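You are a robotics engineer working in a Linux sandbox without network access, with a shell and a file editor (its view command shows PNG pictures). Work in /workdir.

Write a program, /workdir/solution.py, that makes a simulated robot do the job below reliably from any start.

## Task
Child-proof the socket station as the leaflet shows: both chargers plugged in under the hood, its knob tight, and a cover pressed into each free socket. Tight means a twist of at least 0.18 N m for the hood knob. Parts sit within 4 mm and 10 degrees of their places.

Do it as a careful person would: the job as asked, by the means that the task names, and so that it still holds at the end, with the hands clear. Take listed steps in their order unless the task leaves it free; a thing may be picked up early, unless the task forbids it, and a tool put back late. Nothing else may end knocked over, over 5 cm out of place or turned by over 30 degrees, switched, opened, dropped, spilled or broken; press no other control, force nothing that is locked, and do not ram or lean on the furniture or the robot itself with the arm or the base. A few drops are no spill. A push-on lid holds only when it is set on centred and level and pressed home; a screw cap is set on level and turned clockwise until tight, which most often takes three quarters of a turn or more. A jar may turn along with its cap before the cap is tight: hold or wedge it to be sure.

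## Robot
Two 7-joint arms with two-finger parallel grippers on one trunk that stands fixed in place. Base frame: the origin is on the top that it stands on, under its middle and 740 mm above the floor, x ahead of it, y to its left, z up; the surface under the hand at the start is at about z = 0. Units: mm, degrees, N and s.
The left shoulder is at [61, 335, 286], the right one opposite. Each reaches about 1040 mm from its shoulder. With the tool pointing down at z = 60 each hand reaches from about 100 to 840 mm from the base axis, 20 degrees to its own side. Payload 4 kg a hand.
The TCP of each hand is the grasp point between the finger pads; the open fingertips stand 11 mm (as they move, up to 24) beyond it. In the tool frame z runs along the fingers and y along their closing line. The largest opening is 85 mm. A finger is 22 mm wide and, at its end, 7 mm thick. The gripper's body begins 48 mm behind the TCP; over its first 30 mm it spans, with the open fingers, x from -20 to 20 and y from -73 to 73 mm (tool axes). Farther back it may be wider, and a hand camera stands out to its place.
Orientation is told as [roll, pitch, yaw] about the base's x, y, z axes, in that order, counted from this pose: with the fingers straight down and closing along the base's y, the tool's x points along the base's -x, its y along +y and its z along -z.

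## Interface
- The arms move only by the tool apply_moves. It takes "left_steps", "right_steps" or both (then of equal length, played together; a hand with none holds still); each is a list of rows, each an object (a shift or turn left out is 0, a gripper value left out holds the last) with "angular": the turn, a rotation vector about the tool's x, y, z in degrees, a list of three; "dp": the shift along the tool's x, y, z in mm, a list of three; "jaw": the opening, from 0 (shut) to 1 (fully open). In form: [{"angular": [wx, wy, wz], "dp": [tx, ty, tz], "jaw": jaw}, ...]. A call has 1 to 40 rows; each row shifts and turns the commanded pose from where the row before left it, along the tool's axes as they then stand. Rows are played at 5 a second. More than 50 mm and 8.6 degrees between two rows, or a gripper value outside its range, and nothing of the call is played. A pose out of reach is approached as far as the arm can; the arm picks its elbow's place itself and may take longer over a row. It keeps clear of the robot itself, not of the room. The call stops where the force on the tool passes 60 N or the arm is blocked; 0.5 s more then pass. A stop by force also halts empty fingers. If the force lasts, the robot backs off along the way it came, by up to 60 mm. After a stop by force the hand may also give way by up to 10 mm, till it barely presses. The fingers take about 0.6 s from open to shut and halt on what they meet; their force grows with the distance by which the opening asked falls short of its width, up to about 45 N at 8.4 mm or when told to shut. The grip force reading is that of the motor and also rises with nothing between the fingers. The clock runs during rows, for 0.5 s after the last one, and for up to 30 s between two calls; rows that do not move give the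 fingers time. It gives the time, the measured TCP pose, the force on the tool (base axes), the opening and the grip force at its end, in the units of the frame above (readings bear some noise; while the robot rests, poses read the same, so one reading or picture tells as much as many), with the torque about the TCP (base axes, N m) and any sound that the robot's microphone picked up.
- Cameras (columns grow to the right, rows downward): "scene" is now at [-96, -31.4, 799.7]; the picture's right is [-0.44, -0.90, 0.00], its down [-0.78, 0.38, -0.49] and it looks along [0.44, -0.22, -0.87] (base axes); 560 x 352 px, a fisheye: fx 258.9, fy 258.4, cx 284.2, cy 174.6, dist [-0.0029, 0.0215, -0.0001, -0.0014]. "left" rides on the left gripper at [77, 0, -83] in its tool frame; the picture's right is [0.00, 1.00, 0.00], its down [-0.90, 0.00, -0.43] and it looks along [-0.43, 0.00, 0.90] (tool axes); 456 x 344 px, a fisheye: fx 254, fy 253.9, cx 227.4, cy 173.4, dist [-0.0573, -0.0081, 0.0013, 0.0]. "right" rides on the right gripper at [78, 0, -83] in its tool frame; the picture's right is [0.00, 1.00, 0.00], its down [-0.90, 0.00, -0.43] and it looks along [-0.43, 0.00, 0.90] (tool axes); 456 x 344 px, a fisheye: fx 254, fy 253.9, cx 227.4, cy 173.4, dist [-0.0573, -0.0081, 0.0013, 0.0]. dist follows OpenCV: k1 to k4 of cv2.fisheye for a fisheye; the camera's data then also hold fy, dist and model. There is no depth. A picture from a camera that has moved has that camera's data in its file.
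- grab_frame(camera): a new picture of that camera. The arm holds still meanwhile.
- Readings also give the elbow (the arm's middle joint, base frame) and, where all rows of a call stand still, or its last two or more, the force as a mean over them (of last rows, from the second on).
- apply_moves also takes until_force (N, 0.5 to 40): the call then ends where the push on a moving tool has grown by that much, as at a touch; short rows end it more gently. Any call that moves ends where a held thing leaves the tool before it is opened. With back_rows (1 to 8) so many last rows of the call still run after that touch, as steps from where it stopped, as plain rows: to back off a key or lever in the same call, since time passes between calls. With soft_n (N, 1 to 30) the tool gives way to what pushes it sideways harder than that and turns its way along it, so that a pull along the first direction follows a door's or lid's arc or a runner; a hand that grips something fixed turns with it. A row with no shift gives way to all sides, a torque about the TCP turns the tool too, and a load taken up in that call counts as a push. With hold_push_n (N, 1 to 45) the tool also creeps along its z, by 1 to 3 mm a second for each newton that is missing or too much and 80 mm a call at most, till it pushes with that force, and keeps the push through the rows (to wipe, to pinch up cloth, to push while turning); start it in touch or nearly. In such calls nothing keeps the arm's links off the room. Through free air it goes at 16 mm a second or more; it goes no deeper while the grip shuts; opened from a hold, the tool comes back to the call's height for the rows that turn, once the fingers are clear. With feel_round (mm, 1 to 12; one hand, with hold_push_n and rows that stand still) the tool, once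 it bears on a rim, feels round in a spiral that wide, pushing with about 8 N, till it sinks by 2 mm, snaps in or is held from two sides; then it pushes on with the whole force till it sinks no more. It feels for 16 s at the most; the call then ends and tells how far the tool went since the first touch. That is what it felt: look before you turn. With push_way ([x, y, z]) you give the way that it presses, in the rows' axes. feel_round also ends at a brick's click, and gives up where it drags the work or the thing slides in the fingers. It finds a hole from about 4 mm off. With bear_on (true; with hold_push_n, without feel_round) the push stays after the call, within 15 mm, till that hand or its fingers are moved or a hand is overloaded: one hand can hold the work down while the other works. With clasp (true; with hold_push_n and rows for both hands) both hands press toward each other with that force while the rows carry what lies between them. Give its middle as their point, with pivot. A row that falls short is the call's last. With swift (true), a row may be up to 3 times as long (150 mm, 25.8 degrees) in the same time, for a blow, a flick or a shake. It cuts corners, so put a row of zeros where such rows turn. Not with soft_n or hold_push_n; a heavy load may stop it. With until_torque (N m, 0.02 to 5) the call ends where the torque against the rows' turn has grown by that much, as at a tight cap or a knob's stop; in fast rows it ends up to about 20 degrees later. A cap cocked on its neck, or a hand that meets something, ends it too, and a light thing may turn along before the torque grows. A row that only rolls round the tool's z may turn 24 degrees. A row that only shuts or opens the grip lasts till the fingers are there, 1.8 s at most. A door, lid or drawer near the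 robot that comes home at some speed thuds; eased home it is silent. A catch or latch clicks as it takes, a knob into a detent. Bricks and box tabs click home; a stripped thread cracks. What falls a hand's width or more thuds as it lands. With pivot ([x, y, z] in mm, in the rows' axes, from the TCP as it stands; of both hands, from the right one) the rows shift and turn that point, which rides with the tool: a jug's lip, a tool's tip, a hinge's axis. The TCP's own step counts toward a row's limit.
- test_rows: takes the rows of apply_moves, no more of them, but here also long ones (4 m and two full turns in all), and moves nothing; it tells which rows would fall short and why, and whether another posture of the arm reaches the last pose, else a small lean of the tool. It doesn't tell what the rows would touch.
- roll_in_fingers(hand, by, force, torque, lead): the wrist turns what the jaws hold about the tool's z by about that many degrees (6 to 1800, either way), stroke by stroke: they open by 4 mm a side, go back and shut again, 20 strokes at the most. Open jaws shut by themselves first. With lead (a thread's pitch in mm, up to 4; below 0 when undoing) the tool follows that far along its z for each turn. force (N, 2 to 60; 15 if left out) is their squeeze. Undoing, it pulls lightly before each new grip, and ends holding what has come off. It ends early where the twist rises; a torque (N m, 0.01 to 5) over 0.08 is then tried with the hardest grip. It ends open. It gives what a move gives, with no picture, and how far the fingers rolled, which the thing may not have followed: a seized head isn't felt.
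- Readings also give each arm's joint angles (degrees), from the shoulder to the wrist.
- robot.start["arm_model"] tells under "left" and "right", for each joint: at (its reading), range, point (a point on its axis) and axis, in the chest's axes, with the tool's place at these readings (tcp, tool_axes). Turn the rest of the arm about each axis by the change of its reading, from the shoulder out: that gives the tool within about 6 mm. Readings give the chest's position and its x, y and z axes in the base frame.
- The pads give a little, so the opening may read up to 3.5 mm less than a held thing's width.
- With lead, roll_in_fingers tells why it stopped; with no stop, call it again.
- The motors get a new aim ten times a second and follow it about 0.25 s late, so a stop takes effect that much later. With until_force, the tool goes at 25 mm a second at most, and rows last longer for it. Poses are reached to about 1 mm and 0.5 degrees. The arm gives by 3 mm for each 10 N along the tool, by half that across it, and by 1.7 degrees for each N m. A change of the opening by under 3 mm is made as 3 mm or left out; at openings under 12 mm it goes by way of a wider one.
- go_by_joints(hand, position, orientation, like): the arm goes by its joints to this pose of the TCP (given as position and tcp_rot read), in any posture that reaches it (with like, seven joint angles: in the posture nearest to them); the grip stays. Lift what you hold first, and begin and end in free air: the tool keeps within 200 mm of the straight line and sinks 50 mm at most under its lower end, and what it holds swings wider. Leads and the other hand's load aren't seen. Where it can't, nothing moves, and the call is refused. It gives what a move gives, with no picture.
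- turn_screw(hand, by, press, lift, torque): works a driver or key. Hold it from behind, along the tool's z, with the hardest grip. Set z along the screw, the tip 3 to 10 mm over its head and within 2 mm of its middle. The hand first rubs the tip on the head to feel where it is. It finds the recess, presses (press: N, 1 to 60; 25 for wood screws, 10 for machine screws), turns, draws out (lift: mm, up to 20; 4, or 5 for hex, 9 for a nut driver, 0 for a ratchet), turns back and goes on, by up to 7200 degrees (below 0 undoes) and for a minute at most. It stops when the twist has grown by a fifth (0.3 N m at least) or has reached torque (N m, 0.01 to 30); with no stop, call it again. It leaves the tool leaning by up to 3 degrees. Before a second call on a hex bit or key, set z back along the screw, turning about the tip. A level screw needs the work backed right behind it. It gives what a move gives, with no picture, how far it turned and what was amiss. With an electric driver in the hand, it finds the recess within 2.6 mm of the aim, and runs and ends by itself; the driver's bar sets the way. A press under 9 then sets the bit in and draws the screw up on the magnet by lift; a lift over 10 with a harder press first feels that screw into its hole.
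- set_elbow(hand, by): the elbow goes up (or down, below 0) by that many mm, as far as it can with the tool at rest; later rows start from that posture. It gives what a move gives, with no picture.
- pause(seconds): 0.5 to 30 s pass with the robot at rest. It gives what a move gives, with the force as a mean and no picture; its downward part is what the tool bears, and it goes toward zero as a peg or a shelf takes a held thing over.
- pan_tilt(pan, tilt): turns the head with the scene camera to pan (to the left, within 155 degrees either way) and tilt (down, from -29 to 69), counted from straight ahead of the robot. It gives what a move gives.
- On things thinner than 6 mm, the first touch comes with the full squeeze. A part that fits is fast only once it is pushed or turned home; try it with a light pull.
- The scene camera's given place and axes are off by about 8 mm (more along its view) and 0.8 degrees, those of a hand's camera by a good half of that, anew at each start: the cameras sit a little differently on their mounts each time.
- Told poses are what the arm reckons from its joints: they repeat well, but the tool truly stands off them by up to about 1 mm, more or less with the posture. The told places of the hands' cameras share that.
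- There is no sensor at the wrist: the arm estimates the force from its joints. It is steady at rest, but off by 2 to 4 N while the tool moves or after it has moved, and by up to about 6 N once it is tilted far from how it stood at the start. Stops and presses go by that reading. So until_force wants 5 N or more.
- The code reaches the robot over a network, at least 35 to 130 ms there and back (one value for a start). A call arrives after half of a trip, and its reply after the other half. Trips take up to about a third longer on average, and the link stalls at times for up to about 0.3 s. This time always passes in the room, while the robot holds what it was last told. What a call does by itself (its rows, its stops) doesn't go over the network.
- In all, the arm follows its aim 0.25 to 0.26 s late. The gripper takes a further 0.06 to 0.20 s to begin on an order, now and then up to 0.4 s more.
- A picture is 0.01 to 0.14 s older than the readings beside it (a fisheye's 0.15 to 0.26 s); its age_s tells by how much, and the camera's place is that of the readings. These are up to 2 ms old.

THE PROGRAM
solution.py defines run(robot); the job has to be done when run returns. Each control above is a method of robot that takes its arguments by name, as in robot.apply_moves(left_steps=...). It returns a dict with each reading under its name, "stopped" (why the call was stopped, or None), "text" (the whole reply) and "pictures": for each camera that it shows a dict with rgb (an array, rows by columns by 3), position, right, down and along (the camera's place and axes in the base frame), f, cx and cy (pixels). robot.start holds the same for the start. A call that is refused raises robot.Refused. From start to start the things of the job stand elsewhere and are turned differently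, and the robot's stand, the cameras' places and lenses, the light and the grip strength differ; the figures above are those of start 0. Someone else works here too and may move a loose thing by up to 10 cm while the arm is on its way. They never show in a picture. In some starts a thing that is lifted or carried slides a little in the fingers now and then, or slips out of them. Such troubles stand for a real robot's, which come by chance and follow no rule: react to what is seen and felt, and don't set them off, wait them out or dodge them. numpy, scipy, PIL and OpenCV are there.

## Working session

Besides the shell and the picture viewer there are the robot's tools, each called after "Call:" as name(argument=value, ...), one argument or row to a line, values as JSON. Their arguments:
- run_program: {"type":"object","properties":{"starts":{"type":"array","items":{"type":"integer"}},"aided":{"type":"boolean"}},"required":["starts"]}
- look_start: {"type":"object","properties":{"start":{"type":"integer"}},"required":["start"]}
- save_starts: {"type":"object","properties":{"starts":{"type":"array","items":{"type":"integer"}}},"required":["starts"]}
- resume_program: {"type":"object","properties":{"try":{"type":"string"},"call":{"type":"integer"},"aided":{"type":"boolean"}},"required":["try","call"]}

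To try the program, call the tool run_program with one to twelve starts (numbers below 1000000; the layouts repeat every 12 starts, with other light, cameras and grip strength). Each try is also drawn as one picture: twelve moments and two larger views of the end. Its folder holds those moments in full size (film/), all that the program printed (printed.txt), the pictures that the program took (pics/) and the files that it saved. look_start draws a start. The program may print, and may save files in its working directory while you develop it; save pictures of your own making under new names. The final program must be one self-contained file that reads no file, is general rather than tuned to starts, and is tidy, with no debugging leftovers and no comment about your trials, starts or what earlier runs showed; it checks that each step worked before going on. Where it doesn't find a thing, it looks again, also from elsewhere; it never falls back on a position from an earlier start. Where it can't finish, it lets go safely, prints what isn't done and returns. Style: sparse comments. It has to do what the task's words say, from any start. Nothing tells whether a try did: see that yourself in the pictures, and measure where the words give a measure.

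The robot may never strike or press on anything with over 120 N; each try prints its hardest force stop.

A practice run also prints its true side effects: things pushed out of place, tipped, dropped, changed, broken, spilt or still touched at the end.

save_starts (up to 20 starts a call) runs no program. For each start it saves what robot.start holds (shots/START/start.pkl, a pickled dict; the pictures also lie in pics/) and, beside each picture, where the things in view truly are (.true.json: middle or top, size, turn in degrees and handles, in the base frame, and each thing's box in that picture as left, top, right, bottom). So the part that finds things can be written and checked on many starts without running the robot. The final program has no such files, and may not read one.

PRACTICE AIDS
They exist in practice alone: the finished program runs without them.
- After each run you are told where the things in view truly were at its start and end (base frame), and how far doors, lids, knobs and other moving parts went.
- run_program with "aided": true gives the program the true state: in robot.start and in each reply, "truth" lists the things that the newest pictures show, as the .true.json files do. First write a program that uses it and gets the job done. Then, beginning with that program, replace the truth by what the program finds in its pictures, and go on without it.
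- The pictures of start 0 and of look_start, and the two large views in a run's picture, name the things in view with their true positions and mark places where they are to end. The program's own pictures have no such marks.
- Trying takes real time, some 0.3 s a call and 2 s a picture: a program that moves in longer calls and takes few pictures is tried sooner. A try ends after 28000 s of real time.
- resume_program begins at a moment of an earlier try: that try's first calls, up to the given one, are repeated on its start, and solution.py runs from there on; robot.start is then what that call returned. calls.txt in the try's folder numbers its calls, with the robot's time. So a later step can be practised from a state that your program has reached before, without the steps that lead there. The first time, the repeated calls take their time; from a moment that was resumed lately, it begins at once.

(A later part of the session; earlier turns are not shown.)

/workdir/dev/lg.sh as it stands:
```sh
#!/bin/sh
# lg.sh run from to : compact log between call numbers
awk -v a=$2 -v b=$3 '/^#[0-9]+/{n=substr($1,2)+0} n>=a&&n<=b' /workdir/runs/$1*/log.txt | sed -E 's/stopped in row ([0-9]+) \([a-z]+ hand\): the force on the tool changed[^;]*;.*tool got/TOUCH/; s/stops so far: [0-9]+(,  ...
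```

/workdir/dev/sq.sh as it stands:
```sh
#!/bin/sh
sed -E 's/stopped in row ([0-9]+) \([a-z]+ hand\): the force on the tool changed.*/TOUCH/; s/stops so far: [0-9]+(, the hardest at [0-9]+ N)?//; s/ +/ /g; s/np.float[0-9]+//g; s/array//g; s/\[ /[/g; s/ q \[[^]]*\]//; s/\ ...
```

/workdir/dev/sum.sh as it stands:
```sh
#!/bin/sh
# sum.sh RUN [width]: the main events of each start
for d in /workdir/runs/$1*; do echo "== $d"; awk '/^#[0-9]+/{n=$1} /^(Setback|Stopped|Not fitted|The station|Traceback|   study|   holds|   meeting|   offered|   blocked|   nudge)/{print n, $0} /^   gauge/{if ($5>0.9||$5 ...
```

Call:
run_program(
  starts=[100,110,112,113,114,115,116,117,118,119,120,121],
)

```text
start 100: the program ran to its end; ended at 893 s after 446 calls; force stops 0; side effects: none; picture: runs/032_start100/film.png
truly, at the start (base frame, mm): charger hood middle [396.0, 321.0, 25.0], turned -115.0 degrees; wall charger middle [378.0, 231.0, 34.0], turned -91.0 degrees; wall charger middle [322.0, 232.0, 34.0], turned -91.0 degrees; socket cover middle [266.0, 232.0, 21.0], turned -91.0 degrees; socket cover middle [210.0, 233.0, 21.0], turned -91.0 degrees; socket cover middle [376.0, -378.0, 21.0], turned -98.0 degrees; socket cover middle [320.0, -371.0, 21.0], turned -98.0 degrees; socket cover middle [265.0, -363.0, 21.0], turned -98.0 degrees; socket cover middle [209.0, -355.0, 21.0], turned -98.0 degrees; hood knob middle [109.0, 217.0, 9.0], turned -152.0 degrees; socket leaflet middle [566.0, -88.0, 133.0], turned -100.0 degrees; plug rail middle [293.0, -367.0, 11.0], turned -98.0 degrees; plug rail middle [294.0, 232.0, 11.0], turned -91.0 degrees
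truly, at the end (base frame, mm): charger hood middle [271.0, 123.0, 59.0], turned -90.0 degrees; wall charger middle [240.0, 123.0, 46.0], turned 179.0 degrees; wall charger middle [300.0, 123.0, 46.0], turned 180.0 degrees; socket cover middle [240.0, 55.0, 33.0], turned 0.0 degrees; socket cover middle [300.0, -180.0, 33.0], turned 0.0 degrees; socket cover middle [300.0, 55.0, 33.0], turned 1.0 degrees; socket cover middle [240.0, -180.0, 33.0], turned 0.0 degrees; socket cover middle [240.0, -240.0, 33.0], turned 0.0 degrees; socket cover middle [300.0, -240.0, 33.0], turned -1.0 degrees; hood knob middle [270.0, 123.0, 93.0], turned -124.0 degrees
The station is child-proofed.

start 110: the program ran to its end; ended at 893 s after 425 calls; force stops 0; side effects: none; picture: runs/032_start110/film.png
truly, at the start (base frame, mm): charger hood middle [353.0, 349.0, 25.0], turned -108.0 degrees; wall charger middle [382.0, 201.0, 34.0], turned -99.0 degrees; wall charger middle [326.0, 209.0, 34.0], turned -99.0 degrees; socket cover middle [271.0, 218.0, 21.0], turned -99.0 degrees; socket cover middle [216.0, 227.0, 21.0], turned -99.0 degrees; socket cover middle [378.0, -379.0, 21.0], turned -102.0 degrees; socket cover middle [323.0, -368.0, 21.0], turned -102.0 degrees; socket cover middle [269.0, -356.0, 21.0], turned -102.0 degrees; socket cover middle [214.0, -344.0, 21.0], turned -102.0 degrees; hood knob middle [157.0, 296.0, 9.0], turned 157.0 degrees; socket leaflet middle [565.0, -49.0, 133.0], turned -85.0 degrees; plug rail middle [299.0, 214.0, 11.0], turned -99.0 degrees; plug rail middle [296.0, -362.0, 11.0], turned -102.0 degrees
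truly, at the end (base frame, mm): charger hood middle [270.0, 123.0, 59.0], turned 90.0 degrees; wall charger middle [300.0, 123.0, 46.0], turned 180.0 degrees; wall charger middle [240.0, 123.0, 46.0], turned 0.0 degrees; socket cover middle [240.0, -180.0, 33.0], turned 0.0 degrees; socket cover middle [300.0, 55.0, 33.0], turned 0.0 degrees; socket cover middle [300.0, -180.0, 34.0], turned 0.0 degrees; socket cover middle [240.0, 55.0, 33.0], turned 179.0 degrees; socket cover middle [300.0, -240.0, 33.0], turned 0.0 degrees; socket cover middle [240.0, -240.0, 33.0], turned 0.0 degrees; hood knob middle [270.0, 123.0, 93.0], turned 113.0 degrees
The station is child-proofed.

start 112: the program ran to its end; ended at 3140 s after 1513 calls; force stops 0; side effects: none; picture: runs/032_start112/film.png
truly, at the start (base frame, mm): charger hood middle [396.0, 321.0, 25.0], turned -115.0 degrees; wall charger middle [378.0, 231.0, 34.0], turned -91.0 degrees; wall charger middle [322.0, 232.0, 34.0], turned -91.0 degrees; socket cover middle [266.0, 232.0, 21.0], turned -91.0 degrees; socket cover middle [210.0, 233.0, 21.0], turned -91.0 degrees; socket cover middle [376.0, -378.0, 21.0], turned -98.0 degrees; socket cover middle [320.0, -371.0, 21.0], turned -98.0 degrees; socket cover middle [265.0, -363.0, 21.0], turned -98.0 degrees; socket cover middle [209.0, -355.0, 21.0], turned -98.0 degrees; hood knob middle [109.0, 217.0, 9.0], turned -152.0 degrees; plug rail middle [294.0, 232.0, 11.0], turned -91.0 degrees; socket leaflet middle [566.0, -88.0, 133.0], turned -100.0 degrees; plug rail middle [293.0, -367.0, 11.0], turned -98.0 degrees
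truly, at the end (base frame, mm): charger hood middle [271.0, 123.0, 59.0], turned -90.0 degrees; socket cover middle [240.0, 55.0, 33.0], turned 0.0 degrees; socket cover middle [300.0, -180.0, 33.0], turned 0.0 degrees; socket cover middle [300.0, 55.0, 33.0], turned -179.0 degrees; socket cover middle [240.0, -180.0, 33.0], turned -1.0 degrees; socket cover middle [240.0, -240.0, 33.0], turned 0.0 degrees; socket cover middle [300.0, -240.0, 33.0], turned 1.0 degrees; hood knob middle [109.0, 217.0, 9.0], turned -152.0 degrees
Setback: the knob could not be taken.
Setback: no loose knob is in sight.
Setback: no loose knob is in sight.
Setback: no loose knob is in sight.
Setback: no loose knob is in sight.
Setback: no loose knob is in sight.
Setback: no loose knob is in sight.
Setback: no loose knob is in sight.
Setback: no loose knob is in sight.
Setback: no loose knob is in sight.
Setback: no loose knob is in sight.
Setback: no loose knob is in sight.
Not fitted: knob.

start 113: the program ran to its end; ended at 876 s after 430 calls; force stops 0; side effects: none; picture: runs/032_start113/film.png
truly, at the start (base frame, mm): charger hood middle [395.0, 266.0, 25.0], turned -108.0 degrees; wall charger middle [260.0, 230.0, 34.0], turned -77.0 degrees; wall charger middle [205.0, 218.0, 34.0], turned -77.0 degrees; socket cover middle [151.0, 205.0, 21.0], turned -77.0 degrees; socket cover middle [96.0, 193.0, 21.0], turned -77.0 degrees; socket cover middle [323.0, -401.0, 21.0], turned -100.0 degrees; socket cover middle [268.0, -391.0, 21.0], turned -100.0 degrees; socket cover middle [213.0, -381.0, 21.0], turned -100.0 degrees; socket cover middle [158.0, -371.0, 21.0], turned -100.0 degrees; hood knob middle [207.0, 329.0, 9.0], turned 170.0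 degrees; socket leaflet middle [534.0, -36.0, 133.0], turned -84.0 degrees; plug rail middle [178.0, 212.0, 11.0], turned -77.0 degrees; plug rail middle [241.0, -386.0, 11.0], turned -100.0 degrees
truly, at the end (base frame, mm): charger hood middle [270.0, 123.0, 59.0], turned -90.0 degrees; wall charger middle [240.0, 123.0, 46.0], turned 180.0 degrees; wall charger middle [300.0, 123.0, 46.0], turned 180.0 degrees; socket cover middle [300.0, -180.0, 33.0], turned 0.0 degrees; socket cover middle [240.0, 55.0, 33.0], turned 0.0 degrees; socket cover middle [300.0, 55.0, 33.0], turned 1.0 degrees; socket cover middle [300.0, -240.0, 33.0], turned 0.0 degrees; socket cover middle [240.0, -240.0, 33.0], turned 179.0 degrees; socket cover middle [240.0, -180.0, 33.0], turned -180.0 degrees; hood knob middle [270.0, 123.0, 93.0], turned 23.0 degrees
The station is child-proofed.

start 114: the program ran to its end; ended at 907 s after 446 calls; force stops 1, the hardest at 70 N; side effects: none; picture: runs/032_start114/film.png
truly, at the start (base frame, mm): charger hood middle [310.0, 345.0, 25.0], turned -65.0 degrees; wall charger middle [342.0, 231.0, 34.0], turned -84.0 degrees; wall charger middle [286.0, 225.0, 34.0], turned -84.0 degrees; socket cover middle [231.0, 218.0, 21.0], turned -84.0 degrees; socket cover middle [175.0, 212.0, 21.0], turned -84.0 degrees; socket cover middle [355.0, -343.0, 21.0], turned -60.0 degrees; socket cover middle [307.0, -371.0, 21.0], turned -60.0 degrees; socket cover middle [258.0, -399.0, 21.0], turned -60.0 degrees; socket cover middle [210.0, -427.0, 21.0], turned -60.0 degrees; hood knob middle [165.0, 319.0, 9.0], turned 171.0 degrees; socket leaflet middle [555.0, -14.0, 133.0], turned -81.0 degrees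; plug rail middle [258.0, 222.0, 11.0], turned -84.0 degrees; plug rail middle [282.0, -385.0, 11.0], turned -60.0 degrees
truly, at the end (base frame, mm): charger hood middle [269.0, 123.0, 59.0], turned -90.0 degrees; wall charger middle [240.0, 123.0, 46.0], turned 180.0 degrees; wall charger middle [300.0, 123.0, 46.0], turned -180.0 degrees; socket cover middle [300.0, -180.0, 33.0], turned 0.0 degrees; socket cover middle [240.0, 55.0, 33.0], turned 180.0 degrees; socket cover middle [300.0, 55.0, 33.0], turned 0.0 degrees; socket cover middle [300.0, -240.0, 33.0], turned 0.0 degrees; socket cover middle [240.0, -180.0, 33.0], turned -1.0 degrees; socket cover middle [240.0, -240.0, 33.0], turned -2.0 degrees; hood knob middle [270.0, 123.0, 93.0], turned 157.0 degrees
The station is child-proofed.

start 115: the program ran to its end; ended at 808 s after 398 calls; force stops 0; side effects: none; picture: runs/032_start115/film.png
truly, at the start (base frame, mm): charger hood middle [313.0, 322.0, 25.0], turned -115.0 degrees; wall charger middle [301.0, 227.0, 34.0], turned -80.0 degrees; wall charger middle [246.0, 218.0, 34.0], turned -80.0 degrees; socket cover middle [191.0, 208.0, 21.0], turned -80.0 degrees; socket cover middle [136.0, 199.0, 21.0], turned -80.0 degrees; socket cover middle [330.0, -341.0, 21.0], turned -56.0 degrees; socket cover middle [283.0, -372.0, 21.0], turned -56.0 degrees; socket cover middle [236.0, -403.0, 21.0], turned -56.0 degrees; socket cover middle [190.0, -434.0, 21.0], turned -56.0 degrees; hood knob middle [186.0, 333.0, 9.0], turned 145.0 degrees; socket leaflet middle [578.0, -64.0, 133.0], turned -106.0 degrees; plug rail middle [219.0, 213.0, 11.0], turned -80.0 degrees; plug rail middle [260.0, -388.0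, 11.0], turned -56.0 degrees
truly, at the end (base frame, mm): charger hood middle [271.0, 123.0, 59.0], turned -90.0 degrees; wall charger middle [240.0, 123.0, 46.0], turned -180.0 degrees; wall charger middle [300.0, 123.0, 46.0], turned 180.0 degrees; socket cover middle [300.0, -180.0, 33.0], turned 0.0 degrees; socket cover middle [300.0, 55.0, 33.0], turned 0.0 degrees; socket cover middle [240.0, 55.0, 33.0], turned 1.0 degrees; socket cover middle [300.0, -240.0, 34.0], turned -1.0 degrees; socket cover middle [240.0, -240.0, 33.0], turned -1.0 degrees; socket cover middle [240.0, -180.0, 33.0], turned -1.0 degrees; hood knob middle [270.0, 123.0, 93.0], turned -168.0 degrees
The station is child-proofed.

start 116: the program ran to its end; ended at 1137 s after 532 calls; force stops 1, the hardest at 60 N; side effects: none; picture: runs/032_start116/film.png
truly, at the start (base frame, mm): charger hood middle [346.0, 321.0, 25.0], turned -98.0 degrees; wall charger middle [330.0, 240.0, 34.0], turned -89.0 degrees; wall charger middle [274.0, 239.0, 34.0], turned -89.0 degrees; socket cover middle [218.0, 238.0, 21.0], turned -89.0 degrees; socket cover middle [162.0, 236.0, 21.0], turned -89.0 degrees; socket cover middle [323.0, -339.0, 21.0], turned -98.0 degrees; socket cover middle [268.0, -331.0, 21.0], turned -98.0 degrees; socket cover middle [212.0, -324.0, 21.0], turned -98.0 degrees; socket cover middle [157.0, -317.0, 21.0], turned -98.0 degrees; hood knob middle [212.0, 340.0, 9.0], turned 164.0 degrees; socket leaflet middle [565.0, -39.0, 133.0], turned -95.0 degrees; plug rail middle [246.0, 238.0, 11.0], turned -89.0 degrees; plug rail middle [240.0, -328.0, 11.0], turned -98.0 degrees
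truly, at the end (base frame, mm): charger hood middle [270.0, 122.0, 59.0], turned -90.0 degrees; wall charger middle [300.0, 123.0, 46.0], turned 0.0 degrees; wall charger middle [240.0, 123.0, 46.0], turned 179.0 degrees; socket cover middle [240.0, 55.0, 33.0], turned 0.0 degrees; socket cover middle [300.0, 55.0, 33.0], turned 1.0 degrees; socket cover middle [300.0, -180.0, 33.0], turned 0.0 degrees; socket cover middle [300.0, -240.0, 33.0], turned 0.0 degrees; socket cover middle [240.0, -240.0, 33.0], turned 0.0 degrees; socket cover middle [240.0, -180.0, 33.0], turned -179.0 degrees; hood knob middle [270.0, 123.0, 93.0], turned 34.0 degrees
Setback: the cover slipped out of the fingers.
The station is child-proofed.

start 117: the program ran to its end; ended at 3590 s after 1805 calls; force stops 0; side effects: none; picture: runs/032_start117/film.png
truly, at the start (base frame, mm): charger hood middle [343.0, 327.0, 25.0], turned -101.0 degrees; wall charger middle [399.0, 190.0, 34.0], turned -102.0 degrees; wall charger middle [344.0, 202.0, 34.0], turned -102.0 degrees; socket cover middle [290.0, 213.0, 21.0], turned -102.0 degrees; socket cover middle [235.0, 225.0, 21.0], turned -102.0 degrees; socket cover middle [386.0, -421.0, 21.0], turned -110.0 degrees; socket cover middle [334.0, -401.0, 21.0], turned -110.0 degrees; socket cover middle [281.0, -382.0, 21.0], turned -110.0 degrees; socket cover middle [229.0, -362.0, 21.0], turned -110.0 degrees; hood knob middle [139.0, 263.0, 9.0], turned -172.0 degrees; socket leaflet middle [559.0, -126.0, 133.0], turned -88.0 degrees; plug rail middle [317.0, 207.0, 11.0], turned -102.0 degrees; plug rail middle [307.0, -391.0, 11.0], turned -110.0 degrees
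truly, at the end (base frame, mm): charger hood middle [271.0, 123.0, 59.0], turned -90.0 degrees; socket cover middle [240.0, -240.0, 33.0], turned 180.0 degrees; socket cover middle [300.0, 55.0, 33.0], turned 0.0 degrees; socket cover middle [240.0, 55.0, 33.0], turned 179.0 degrees; socket cover middle [300.0, -180.0, 33.0], turned 0.0 degrees; socket cover middle [240.0, -180.0, 33.0], turned -1.0 degrees; socket cover middle [300.0, -240.0, 33.0], turned 1.0 degrees; hood knob middle [139.0, 263.0, 9.0], turned -172.0 degrees
Setback: the knob could not be taken.
Setback: no loose knob is in sight.
Setback: no loose knob is in sight.
Setback: no loose knob is in sight.
Setback: no loose knob is in sight.
Setback: no loose knob is in sight.
Setback: no loose knob is in sight.
Setback: no loose knob is in sight.
Setback: no loose knob is in sight.
Setback: no loose knob is in sight.
Setback: no loose knob is in sight.
Setback: no loose knob is in sight.
Not fitted: knob.

start 118: the program ran to its end; ended at 866 s after 434 calls; force stops 0; side effects: none; picture: runs/032_start118/film.png
truly, at the start (base frame, mm): charger hood middle [323.0, 338.0, 25.0], turned -73.0 degrees; wall charger middle [315.0, 238.0, 34.0], turned -85.0 degrees; wall charger middle [259.0, 233.0, 34.0], turned -85.0 degrees; socket cover middle [204.0, 229.0, 21.0], turned -85.0 degrees; socket cover middle [148.0, 225.0, 21.0], turned -85.0 degrees; socket cover middle [397.0, -366.0, 21.0], turned -89.0 degrees; socket cover middle [341.0, -367.0, 21.0], turned -89.0 degrees; socket cover middle [285.0, -368.0, 21.0], turned -89.0 degrees; socket cover middle [229.0, -368.0, 21.0], turned -89.0 degrees; hood knob middle [216.0, 321.0, 9.0], turned 176.0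 degrees; socket leaflet middle [576.0, -62.0, 133.0], turned -85.0 degrees; plug rail middle [232.0, 231.0, 11.0], turned -85.0 degrees; plug rail middle [313.0, -367.0, 11.0], turned -89.0 degrees
truly, at the end (base frame, mm): charger hood middle [270.0, 122.0, 59.0], turned -90.0 degrees; wall charger middle [240.0, 123.0, 46.0], turned 180.0 degrees; wall charger middle [300.0, 123.0, 46.0], turned 180.0 degrees; socket cover middle [240.0, 55.0, 33.0], turned 0.0 degrees; socket cover middle [300.0, -240.0, 33.0], turned 0.0 degrees; socket cover middle [300.0, -180.0, 33.0], turned 1.0 degrees; socket cover middle [300.0, 55.0, 33.0], turned 0.0 degrees; socket cover middle [240.0, -180.0, 33.0], turned 0.0 degrees; socket cover middle [240.0, -240.0, 33.0], turned 1.0 degrees; hood knob middle [270.0, 123.0, 93.0], turned 158.0 degrees
The station is child-proofed.

start 119: the program ran to its end; ended at 865 s after 415 calls; force stops 0; side effects: none; picture: runs/032_start119/film.png
truly, at the start (base frame, mm): charger hood middle [305.0, 355.0, 25.0], turned -96.0 degrees; wall charger middle [376.0, 238.0, 34.0], turned -91.0 degrees; wall charger middle [320.0, 239.0, 34.0], turned -91.0 degrees; socket cover middle [264.0, 239.0, 21.0], turned -91.0 degrees; socket cover middle [208.0, 240.0, 21.0], turned -91.0 degrees; socket cover middle [328.0, -365.0, 21.0], turned -105.0 degrees; socket cover middle [274.0, -350.0, 21.0], turned -105.0 degrees; socket cover middle [220.0, -335.0, 21.0], turned -105.0 degrees; socket cover middle [166.0, -320.0, 21.0], turned -105.0 degrees; hood knob middle [178.0, 324.0, 9.0], turned 155.0 degrees; socket leaflet middle [556.0, 9.0, 133.0], turned -96.0 degrees; plug rail middle [292.0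, 239.0, 11.0], turned -91.0 degrees; plug rail middle [247.0, -342.0, 11.0], turned -105.0 degrees
truly, at the end (base frame, mm): charger hood middle [270.0, 123.0, 59.0], turned -90.0 degrees; wall charger middle [300.0, 123.0, 47.0], turned -180.0 degrees; wall charger middle [240.0, 123.0, 46.0], turned -180.0 degrees; socket cover middle [300.0, 55.0, 33.0], turned 0.0 degrees; socket cover middle [300.0, -180.0, 33.0], turned 1.0 degrees; socket cover middle [240.0, 55.0, 33.0], turned 179.0 degrees; socket cover middle [240.0, -240.0, 33.0], turned 0.0 degrees; socket cover middle [300.0, -240.0, 33.0], turned 1.0 degrees; socket cover middle [240.0, -180.0, 33.0], turned -179.0 degrees; hood knob middle [270.0, 123.0, 93.0], turned -174.0 degrees
The station is child-proofed.

start 120: the program ran to its end; ended at 1725 s after 920 calls; force stops 1, the hardest at 60 N; side effects: none; picture: runs/032_start120/film.png
truly, at the start (base frame, mm): charger hood middle [371.0, 318.0, 25.0], turned -106.0 degrees; wall charger middle [343.0, 223.0, 34.0], turned -82.0 degrees; wall charger middle [287.0, 215.0, 34.0], turned -82.0 degrees; socket cover middle [232.0, 208.0, 21.0], turned -82.0 degrees; socket cover middle [176.0, 201.0, 21.0], turned -82.0 degrees; socket cover middle [306.0, -402.0, 21.0], turned -123.0 degrees; socket cover middle [259.0, -371.0, 21.0], turned -123.0 degrees; socket cover middle [212.0, -341.0, 21.0], turned -123.0 degrees; socket cover middle [165.0, -310.0, 21.0], turned -123.0 degrees; hood knob middle [77.0, 180.0, 9.0], turned 156.0 degrees; socket leaflet middle [557.0, -96.0, 133.0], turned -85.0 degrees; plug rail middle [259.0, 212.0, 11.0], turned -82.0 degrees; plug rail middle [236.0, -356.0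, 11.0], turned -123.0 degrees
truly, at the end (base frame, mm): charger hood middle [271.0, 123.0, 59.0], turned -90.0 degrees; wall charger middle [300.0, 123.0, 46.0], turned 0.0 degrees; wall charger middle [240.0, 123.0, 46.0], turned 179.0 degrees; socket cover middle [300.0, -180.0, 33.0], turned 0.0 degrees; socket cover middle [240.0, 55.0, 33.0], turned 0.0 degrees; socket cover middle [300.0, -240.0, 33.0], turned 0.0 degrees; socket cover middle [300.0, 55.0, 33.0], turned -179.0 degrees; socket cover middle [240.0, -240.0, 33.0], turned 179.0 degrees; socket cover middle [240.0, -180.0, 33.0], turned -180.0 degrees; hood knob middle [270.0, 123.0, 93.0], turned -107.0 degrees
Setback: the charger slipped out of the fingers.
Setback: the cover slipped out of the fingers.
Setback: the cover is not in its place.
Setback: the cover is not held as it should be.
Setback: the cover is not in its place.
Setback: the cover did not go home.
The station is child-proofed.

start 121: the program ran to its end; ended at 854 s after 414 calls; force stops 0; side effects: none; picture: runs/032_start121/film.png
truly, at the start (base frame, mm): charger hood middle [379.0, 328.0, 25.0], turned -95.0 degrees; wall charger middle [342.0, 212.0, 34.0], turned -96.0 degrees; wall charger middle [287.0, 218.0, 34.0], turned -96.0 degrees; socket cover middle [231.0, 223.0, 21.0], turned -96.0 degrees; socket cover middle [175.0, 229.0, 21.0], turned -96.0 degrees; socket cover middle [358.0, -336.0, 21.0], turned -88.0 degrees; socket cover middle [302.0, -338.0, 21.0], turned -88.0 degrees; socket cover middle [246.0, -340.0, 21.0], turned -88.0 degrees; socket cover middle [191.0, -342.0, 21.0], turned -88.0 degrees; hood knob middle [289.0, 311.0, 9.0], turned 172.0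 degrees; plug rail middle [259.0, 221.0, 11.0], turned -96.0 degrees; socket leaflet middle [561.0, 24.0, 133.0], turned -85.0 degrees; plug rail middle [274.0, -339.0, 11.0], turned -88.0 degrees
truly, at the end (base frame, mm): charger hood middle [271.0, 122.0, 59.0], turned -90.0 degrees; wall charger middle [300.0, 123.0, 46.0], turned -180.0 degrees; wall charger middle [240.0, 123.0, 46.0], turned 180.0 degrees; socket cover middle [300.0, -180.0, 34.0], turned 0.0 degrees; socket cover middle [240.0, 55.0, 33.0], turned 0.0 degrees; socket cover middle [300.0, 55.0, 33.0], turned 0.0 degrees; socket cover middle [300.0, -240.0, 33.0], turned 0.0 degrees; socket cover middle [240.0, -180.0, 33.0], turned 0.0 degrees; socket cover middle [240.0, -240.0, 33.0], turned -179.0 degrees; hood knob middle [270.0, 123.0, 93.0], turned 51.0 degrees
The station is child-proofed.
```

```bash
cd /workdir; for s in 112 117; do n=$(awk '/^#[0-9]+/{n=substr($1,2)} /could not be taken/{print n; exit}' runs/032_start$s/log.txt); echo "== $s $n"; dev/lg.sh 032_start$s $((n-22)) $((n+60)) 190 | grep -v "swing\|loose\|jaw" | head -44; done
```

```text
== 112 382
#361 look l pic 58
 stand hood [395.83 320.92 0. 0. 0. 155.45] 1.0 
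#363 570s push l [396. 321. 80. 0. 0. 155.] err [-0.3 -0.5 -0.4] [0.3 0. 0.2] F [-1. -2. 1.] w 70.1 q [-2. 125. 21.]
#364 572s push l [396. 321. 50. 0. 0. 155.] err [-0. -0.4 -0.1] [0.3 0. 0.2] F [-0. -2. 1.] w 70.1 q [-1. 127. 21.]
#366 look l pic 59
 stand hood [395.56 321.2 0. 0. 0. 155.43] 1.0 
#369 look l pic 60
#370 577s push l [396. 321. 74. 0. 0. 155.] err [0.1 -0.4 -0.2] [0.3 0. 0.2] F [-0. -4. -1.] w 54.1 q [-1. 126. 22.]
#371 578s push l [396. 321. 114. 0. 0. 155.] err [0.2 -0.5 0.5] [0.3 0.1 0.2] F [-1. -3. -2.] w 54.1 q [-1. 123. 22.]
#372 580s push l [396. 321. 130. 0. 0. 155.] err [-0.4 -0.6 0.3] [0.3 0. 0.2] F [2. -2. -2.] w 54.1 q [-1. 122. 22.]
#375 look l pic 61
 in hand [0.15 0.16 -3.92 -0. -0.35 0. ] face [-0. 0. 0.] 0
#376 586s push l [271. 123. 156. 0. 0. -180.] err [-0.1 0.1 -0.1] [0.1 -0.2 -0.2] F [2. -0. -1.] w 54.1 q [-2. 126. -46.]
#377 593s push l [271. 123. 83. 0. 0. -180.] err [1. -0.4 5. ] [0. -0.2 -0.2] F [-0. -2. 1.] w 54.1 q [1. 132. -44.] TOUCH
 stud (0, 0, 0) True -0.0
#379 595s push l [272. 123. 148. 0. 0. -180.] err [-0.1 -0.1 0.2] [0. 0. 0.] F [1. -1. -1.] w 70.1 q [1. 127. -44.]
#381 look l pic 62
 sits hood [1.42 -0.38 -0.16 0. 0. 0.2 ] 0.99 
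 plan knob [109.64 215.8 ] [269.77 122.88] [1000. 1001.]
 holds [(inf), (inf)]
Setback: the knob could not be taken.
#383 611s push l [271. 123. 150. 0. 0. -180.] err [-0.1 0. 0.4] [0. 0. 0.] F [1. -2. -1.] w 44.0 q [1. 127. -44.]
#393 look r pic 64
#397 look r pic 65
#401 look r pic 66
#402 650s push r [217. 223. 130. 0. -35. -165.] err [0.3 -0.7 -0.3] [-0.1 0. -0.1] F [-2. 0. -1.] w 84.8 q [1. 41. -44.]
#405 662s push r [108. 210. 111. 0. -18. 60.] err [0.1 0.1 0. ] [0.1 0.1 -0. ] F [2. -2. -0.] w 84.8 q [1. 101. 137.]
#407 look r pic 67
 blocked it found no way there; nothing moved {'hand': 'right', 'position': [85.76602073105434, 201.1597916857128, 106.33538112445754], 'orientation': [0.0, -35.0, 29.999999999999996], 'like
#411 look r pic 68
 study knob pic 68 [110.51 215.45 32.65] [108.9 216.4 -0.59 0.32 1.2 37.02] 0.96 
#412 672s push r [204. 206. 130. -0. -27. 30.] err [0.3 0.3 0.3] [-0.3 0.1 0.1] F [-0. 1. -1.] w 84.8 q [-1. 100. 92.]
#415 look r pic 69
#419 look r pic 70
#423 look r pic 71
#426 look r pic 72
#435 look l pic 73
#439 look l pic 74
== 117 374
#353 look l pic 61
 stand hood [379.81 284.52 0. 0. 0. 169.48] 1.0 
#355 588s push l [386. 283. 83. 0. -24. 169.] err [-0.4 -0.1 -0.4] [-0. 0. -0.] F [2. -1. 0.] w 69.9 q [-0. 104. 1.]
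#356 591s push l [386. 283. 53. 0. -24. 169.] err [-0.8 -0.3 0.6] [-0. 0.1 -0. ] F [1. 0. 0.] w 69.9 q [0. 105. 1.]
#358 look l pic 62
 stand hood [379.88 284.91 0. 0. 0. 169.48] 0.84 
#361 look l pic 63
#362 597s push l [386. 283. 77. 0. -24. 169.] err [-0.6 0. 0.8] [-0.1 0.1 -0. ] F [1. -2. -1.] w 54.0 q [-0. 104. 1.]
#363 598s push l [386. 283. 117. 0. -24. 169.] err [-0.4 0.2 0.7] [-0.1 0.1 -0. ] F [3. -0. -3.] w 54.0 q [-0. 102. 1.]
#364 599s push l [386. 283. 130. 0. -24. 169.] err [-0. 0.3 0.7] [-0.1 0.1 -0. ] F [3. -1. -0.] w 54.0 q [-0. 102. 1.]
#367 look l pic 64
 in hand [-0.14 -0.12 -0.19 -0. -0.24 0. ] face [0. 0. -0.] 0
#368 604s push l [275. 123. 156. 0. -24. 180.] err [-0.6 0.3 -0.2] [0.1 -0.1 -0. ] F [-1. -1. 0.] w 54.0 q [-2. 111. -24.]
#369 610s push l [275. 123. 83. 0. -24. 180.] err [0.6 0.2 5. ] [0. -0.2 0.1] F [2. 1. -1.] w 54.0 q [-2. 114. -21.] TOUCH
 stud (0, 0, 0) True 0.0
#371 614s push l [276. 123. 148. 0. -24. 180.] err [-0.1 0.3 -0.4] [-0. 0. -0.1] F [2. -0. -0.] w 69.9 q [-2. 111. -24.]
#373 look l pic 65
 sits hood [1.07 -0.1 -0.26 0. 0. -0.16] 0.96 
 plan knob [138.6 261.96] [270.3 123.55] [1000. 1001.]
 holds [(inf), (inf)]
Setback: the knob could not be taken.
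#375 629s push l [276. 123. 150. 0. -24. 180.] err [0.1 -0.1 0.4] [0. 0. 0.] F [1. -0. -0.] w 43.9 q [-2. 111. -24.]
#385 look r pic 67
#387 649s push r [198. 199. 180. 0. 25. -75.] err [0.2 0.1 -0.3] [0. -0. -0.1] F [-2. -2. 2.] w 84.8 q [-4. 102. 57.]
#390 658s push r [168. 261. 105. 0. -35. 180.] err [-0.5 -0.2 0.2] [0.1 -0.2 -0.2] F [1. -1. 0.] w 84.8 q [-1. 53. -56.]
#392 look r pic 68
#393 660s push r [168. 261. 130. 0. -35. 180.] err [0.2 0. 0. ] [-0. -0.1 -0. ] F [0. -1. 1.] w 84.8 q [-1. 52. -57.]
#396 666s push r [147. 233. 105. 0. -35. 105.] err [0.5 0. -0.1] [-0.1 -0. -0.1] F [-0. -2. 1.] w 84.8 q [-8. 112. -68.]
#398 look r pic 69
#399 669s push r [279. 233. 105. 0. -35. 105.] err [0.2 -0.3 -0.1] [-0.1 0.1 -0.1] F [-1. -2. 0.] w 84.8 q [2. 100. -76.]
#402 677s push r [135. 243. 108. 0. -27. 75.] err [-0.5 -0. 0.4] [-0.2 0.2 0. ] F [-1. 1. 2.] w 84.8 q [23. 107. -156.]
#404 look r pic 70
#405 680s push r [284. 243. 108. 0. -27. 75.] err [-0.1 -0. 0.3] [0. 0.1 0. ] F [-2. -2. -0.] w 84.8 q [14. 99. -139.]
#409 look r pic 71
 study knob pic 71 [139.92 260.56 31.3 ] [139.08 262.55 -0.1 0.9 -1.67 -80.16] 0.91 
#413 look r pic 72
#416 look r pic 73
#420 look r pic 74
#424 look r pic 75
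#429 look r pic 76
#432 look r pic 77
```

```bash
cd /workdir && dev/sum.sh 032_start120 170; for d in runs/032*; do echo -n "${d##*/}: "; grep "^   stud (" $d/log.txt | awk '{printf "%s %s; ", $(NF-1), $NF}'; echo; done | cut -c1-150
```

```text
== /workdir/runs/032_start120
#77 Setback: the charger slipped out of the fingers.
#119 study charger pic 27 [425.65 232.23 20.24] [430.11 230.55 38.21 -179.98 -0.89 -87.57] 0.65 
#119 holds [(5.448590815208214), (5.448590815208214)]
#134 meeting [0 0 36.01 0 0 180 ] 6.46349452894848 0.04377424393371802 [419.95 -0.07 240.03 -80.66 83.72 -177.82]
#139 offered pic 30 [-0.17 -1.74 0.05 -4.23 0.66 -0.34] 0.77 
#144 offered pic 32 [-0.12 0.28 -0.67 0.67 0.38 -0.14] 0.76 
#159 gauge miss -1.9 slid 2.9 tipped 2.9
#295 Setback: the cover slipped out of the fingers.
#333 study cover pic 60 [325.73 -80.63 4.84] [323.73 -76.12 12.61 45.44 1.76 21.6 ] 0.85 
#353 gauge miss -0.2 slid 1.4 tipped 0.3
#362 Setback: the cover is not in its place.
#395 study cover pic 70 [299.23 -247.6 38.79] [300.03 -246.87 44.55 22.43 -27.49 48.16] 0.9 
#416 Setback: the cover is not held as it should be.
#456 study cover pic 80 [226.98 -48.32 7 ] [229.64 -49.93 15.31 -0.26 -0.62 47.15] 0.96 
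#471 gauge miss -1.4 slid 1.0 tipped 1.1
#500 probes 7
#500 Setback: the cover is not in its place.
#538 study cover pic 90 [298.51 -229.38 38.39] [299.87 -233.1 44.46 32.95 12.18 161.3 ] 0.87 
#554 gauge miss -2.3 slid 1.0 tipped 0.7
#606 probes 14
#611 Setback: the cover did not go home.
#649 study cover pic 100 [299.26 -229.89 38.27] [299.54 -233.28 44.6 -32.98 -9.83 -14.95] 0.91 
#665 gauge miss -3.5 slid 2.0 tipped 1.2
#712 probes 13
#836 gauge miss -2.6 slid 4.8 tipped 0.0
#844 probes 3
#920 The station is child-proofed.
032_start100: True 0.4; True 5.4; 
032_start110: True 0.4; True 6.0; 
032_start112: True -0.0; 
032_start113: True -0.0; True 4.9; 
032_start114: True -0.5; True 5.5; 
032_start115: True -0.2; True 5.8; 
032_start116: True -0.1; True 4.1; 
032_start117: True 0.0; 
032_start118: True -0.1; True 5.1; 
032_start119: True -0.5; True 4.7; 
032_start120: True -0.7; True 5.5; 
032_start121: True -0.5; True 3.5; 
```

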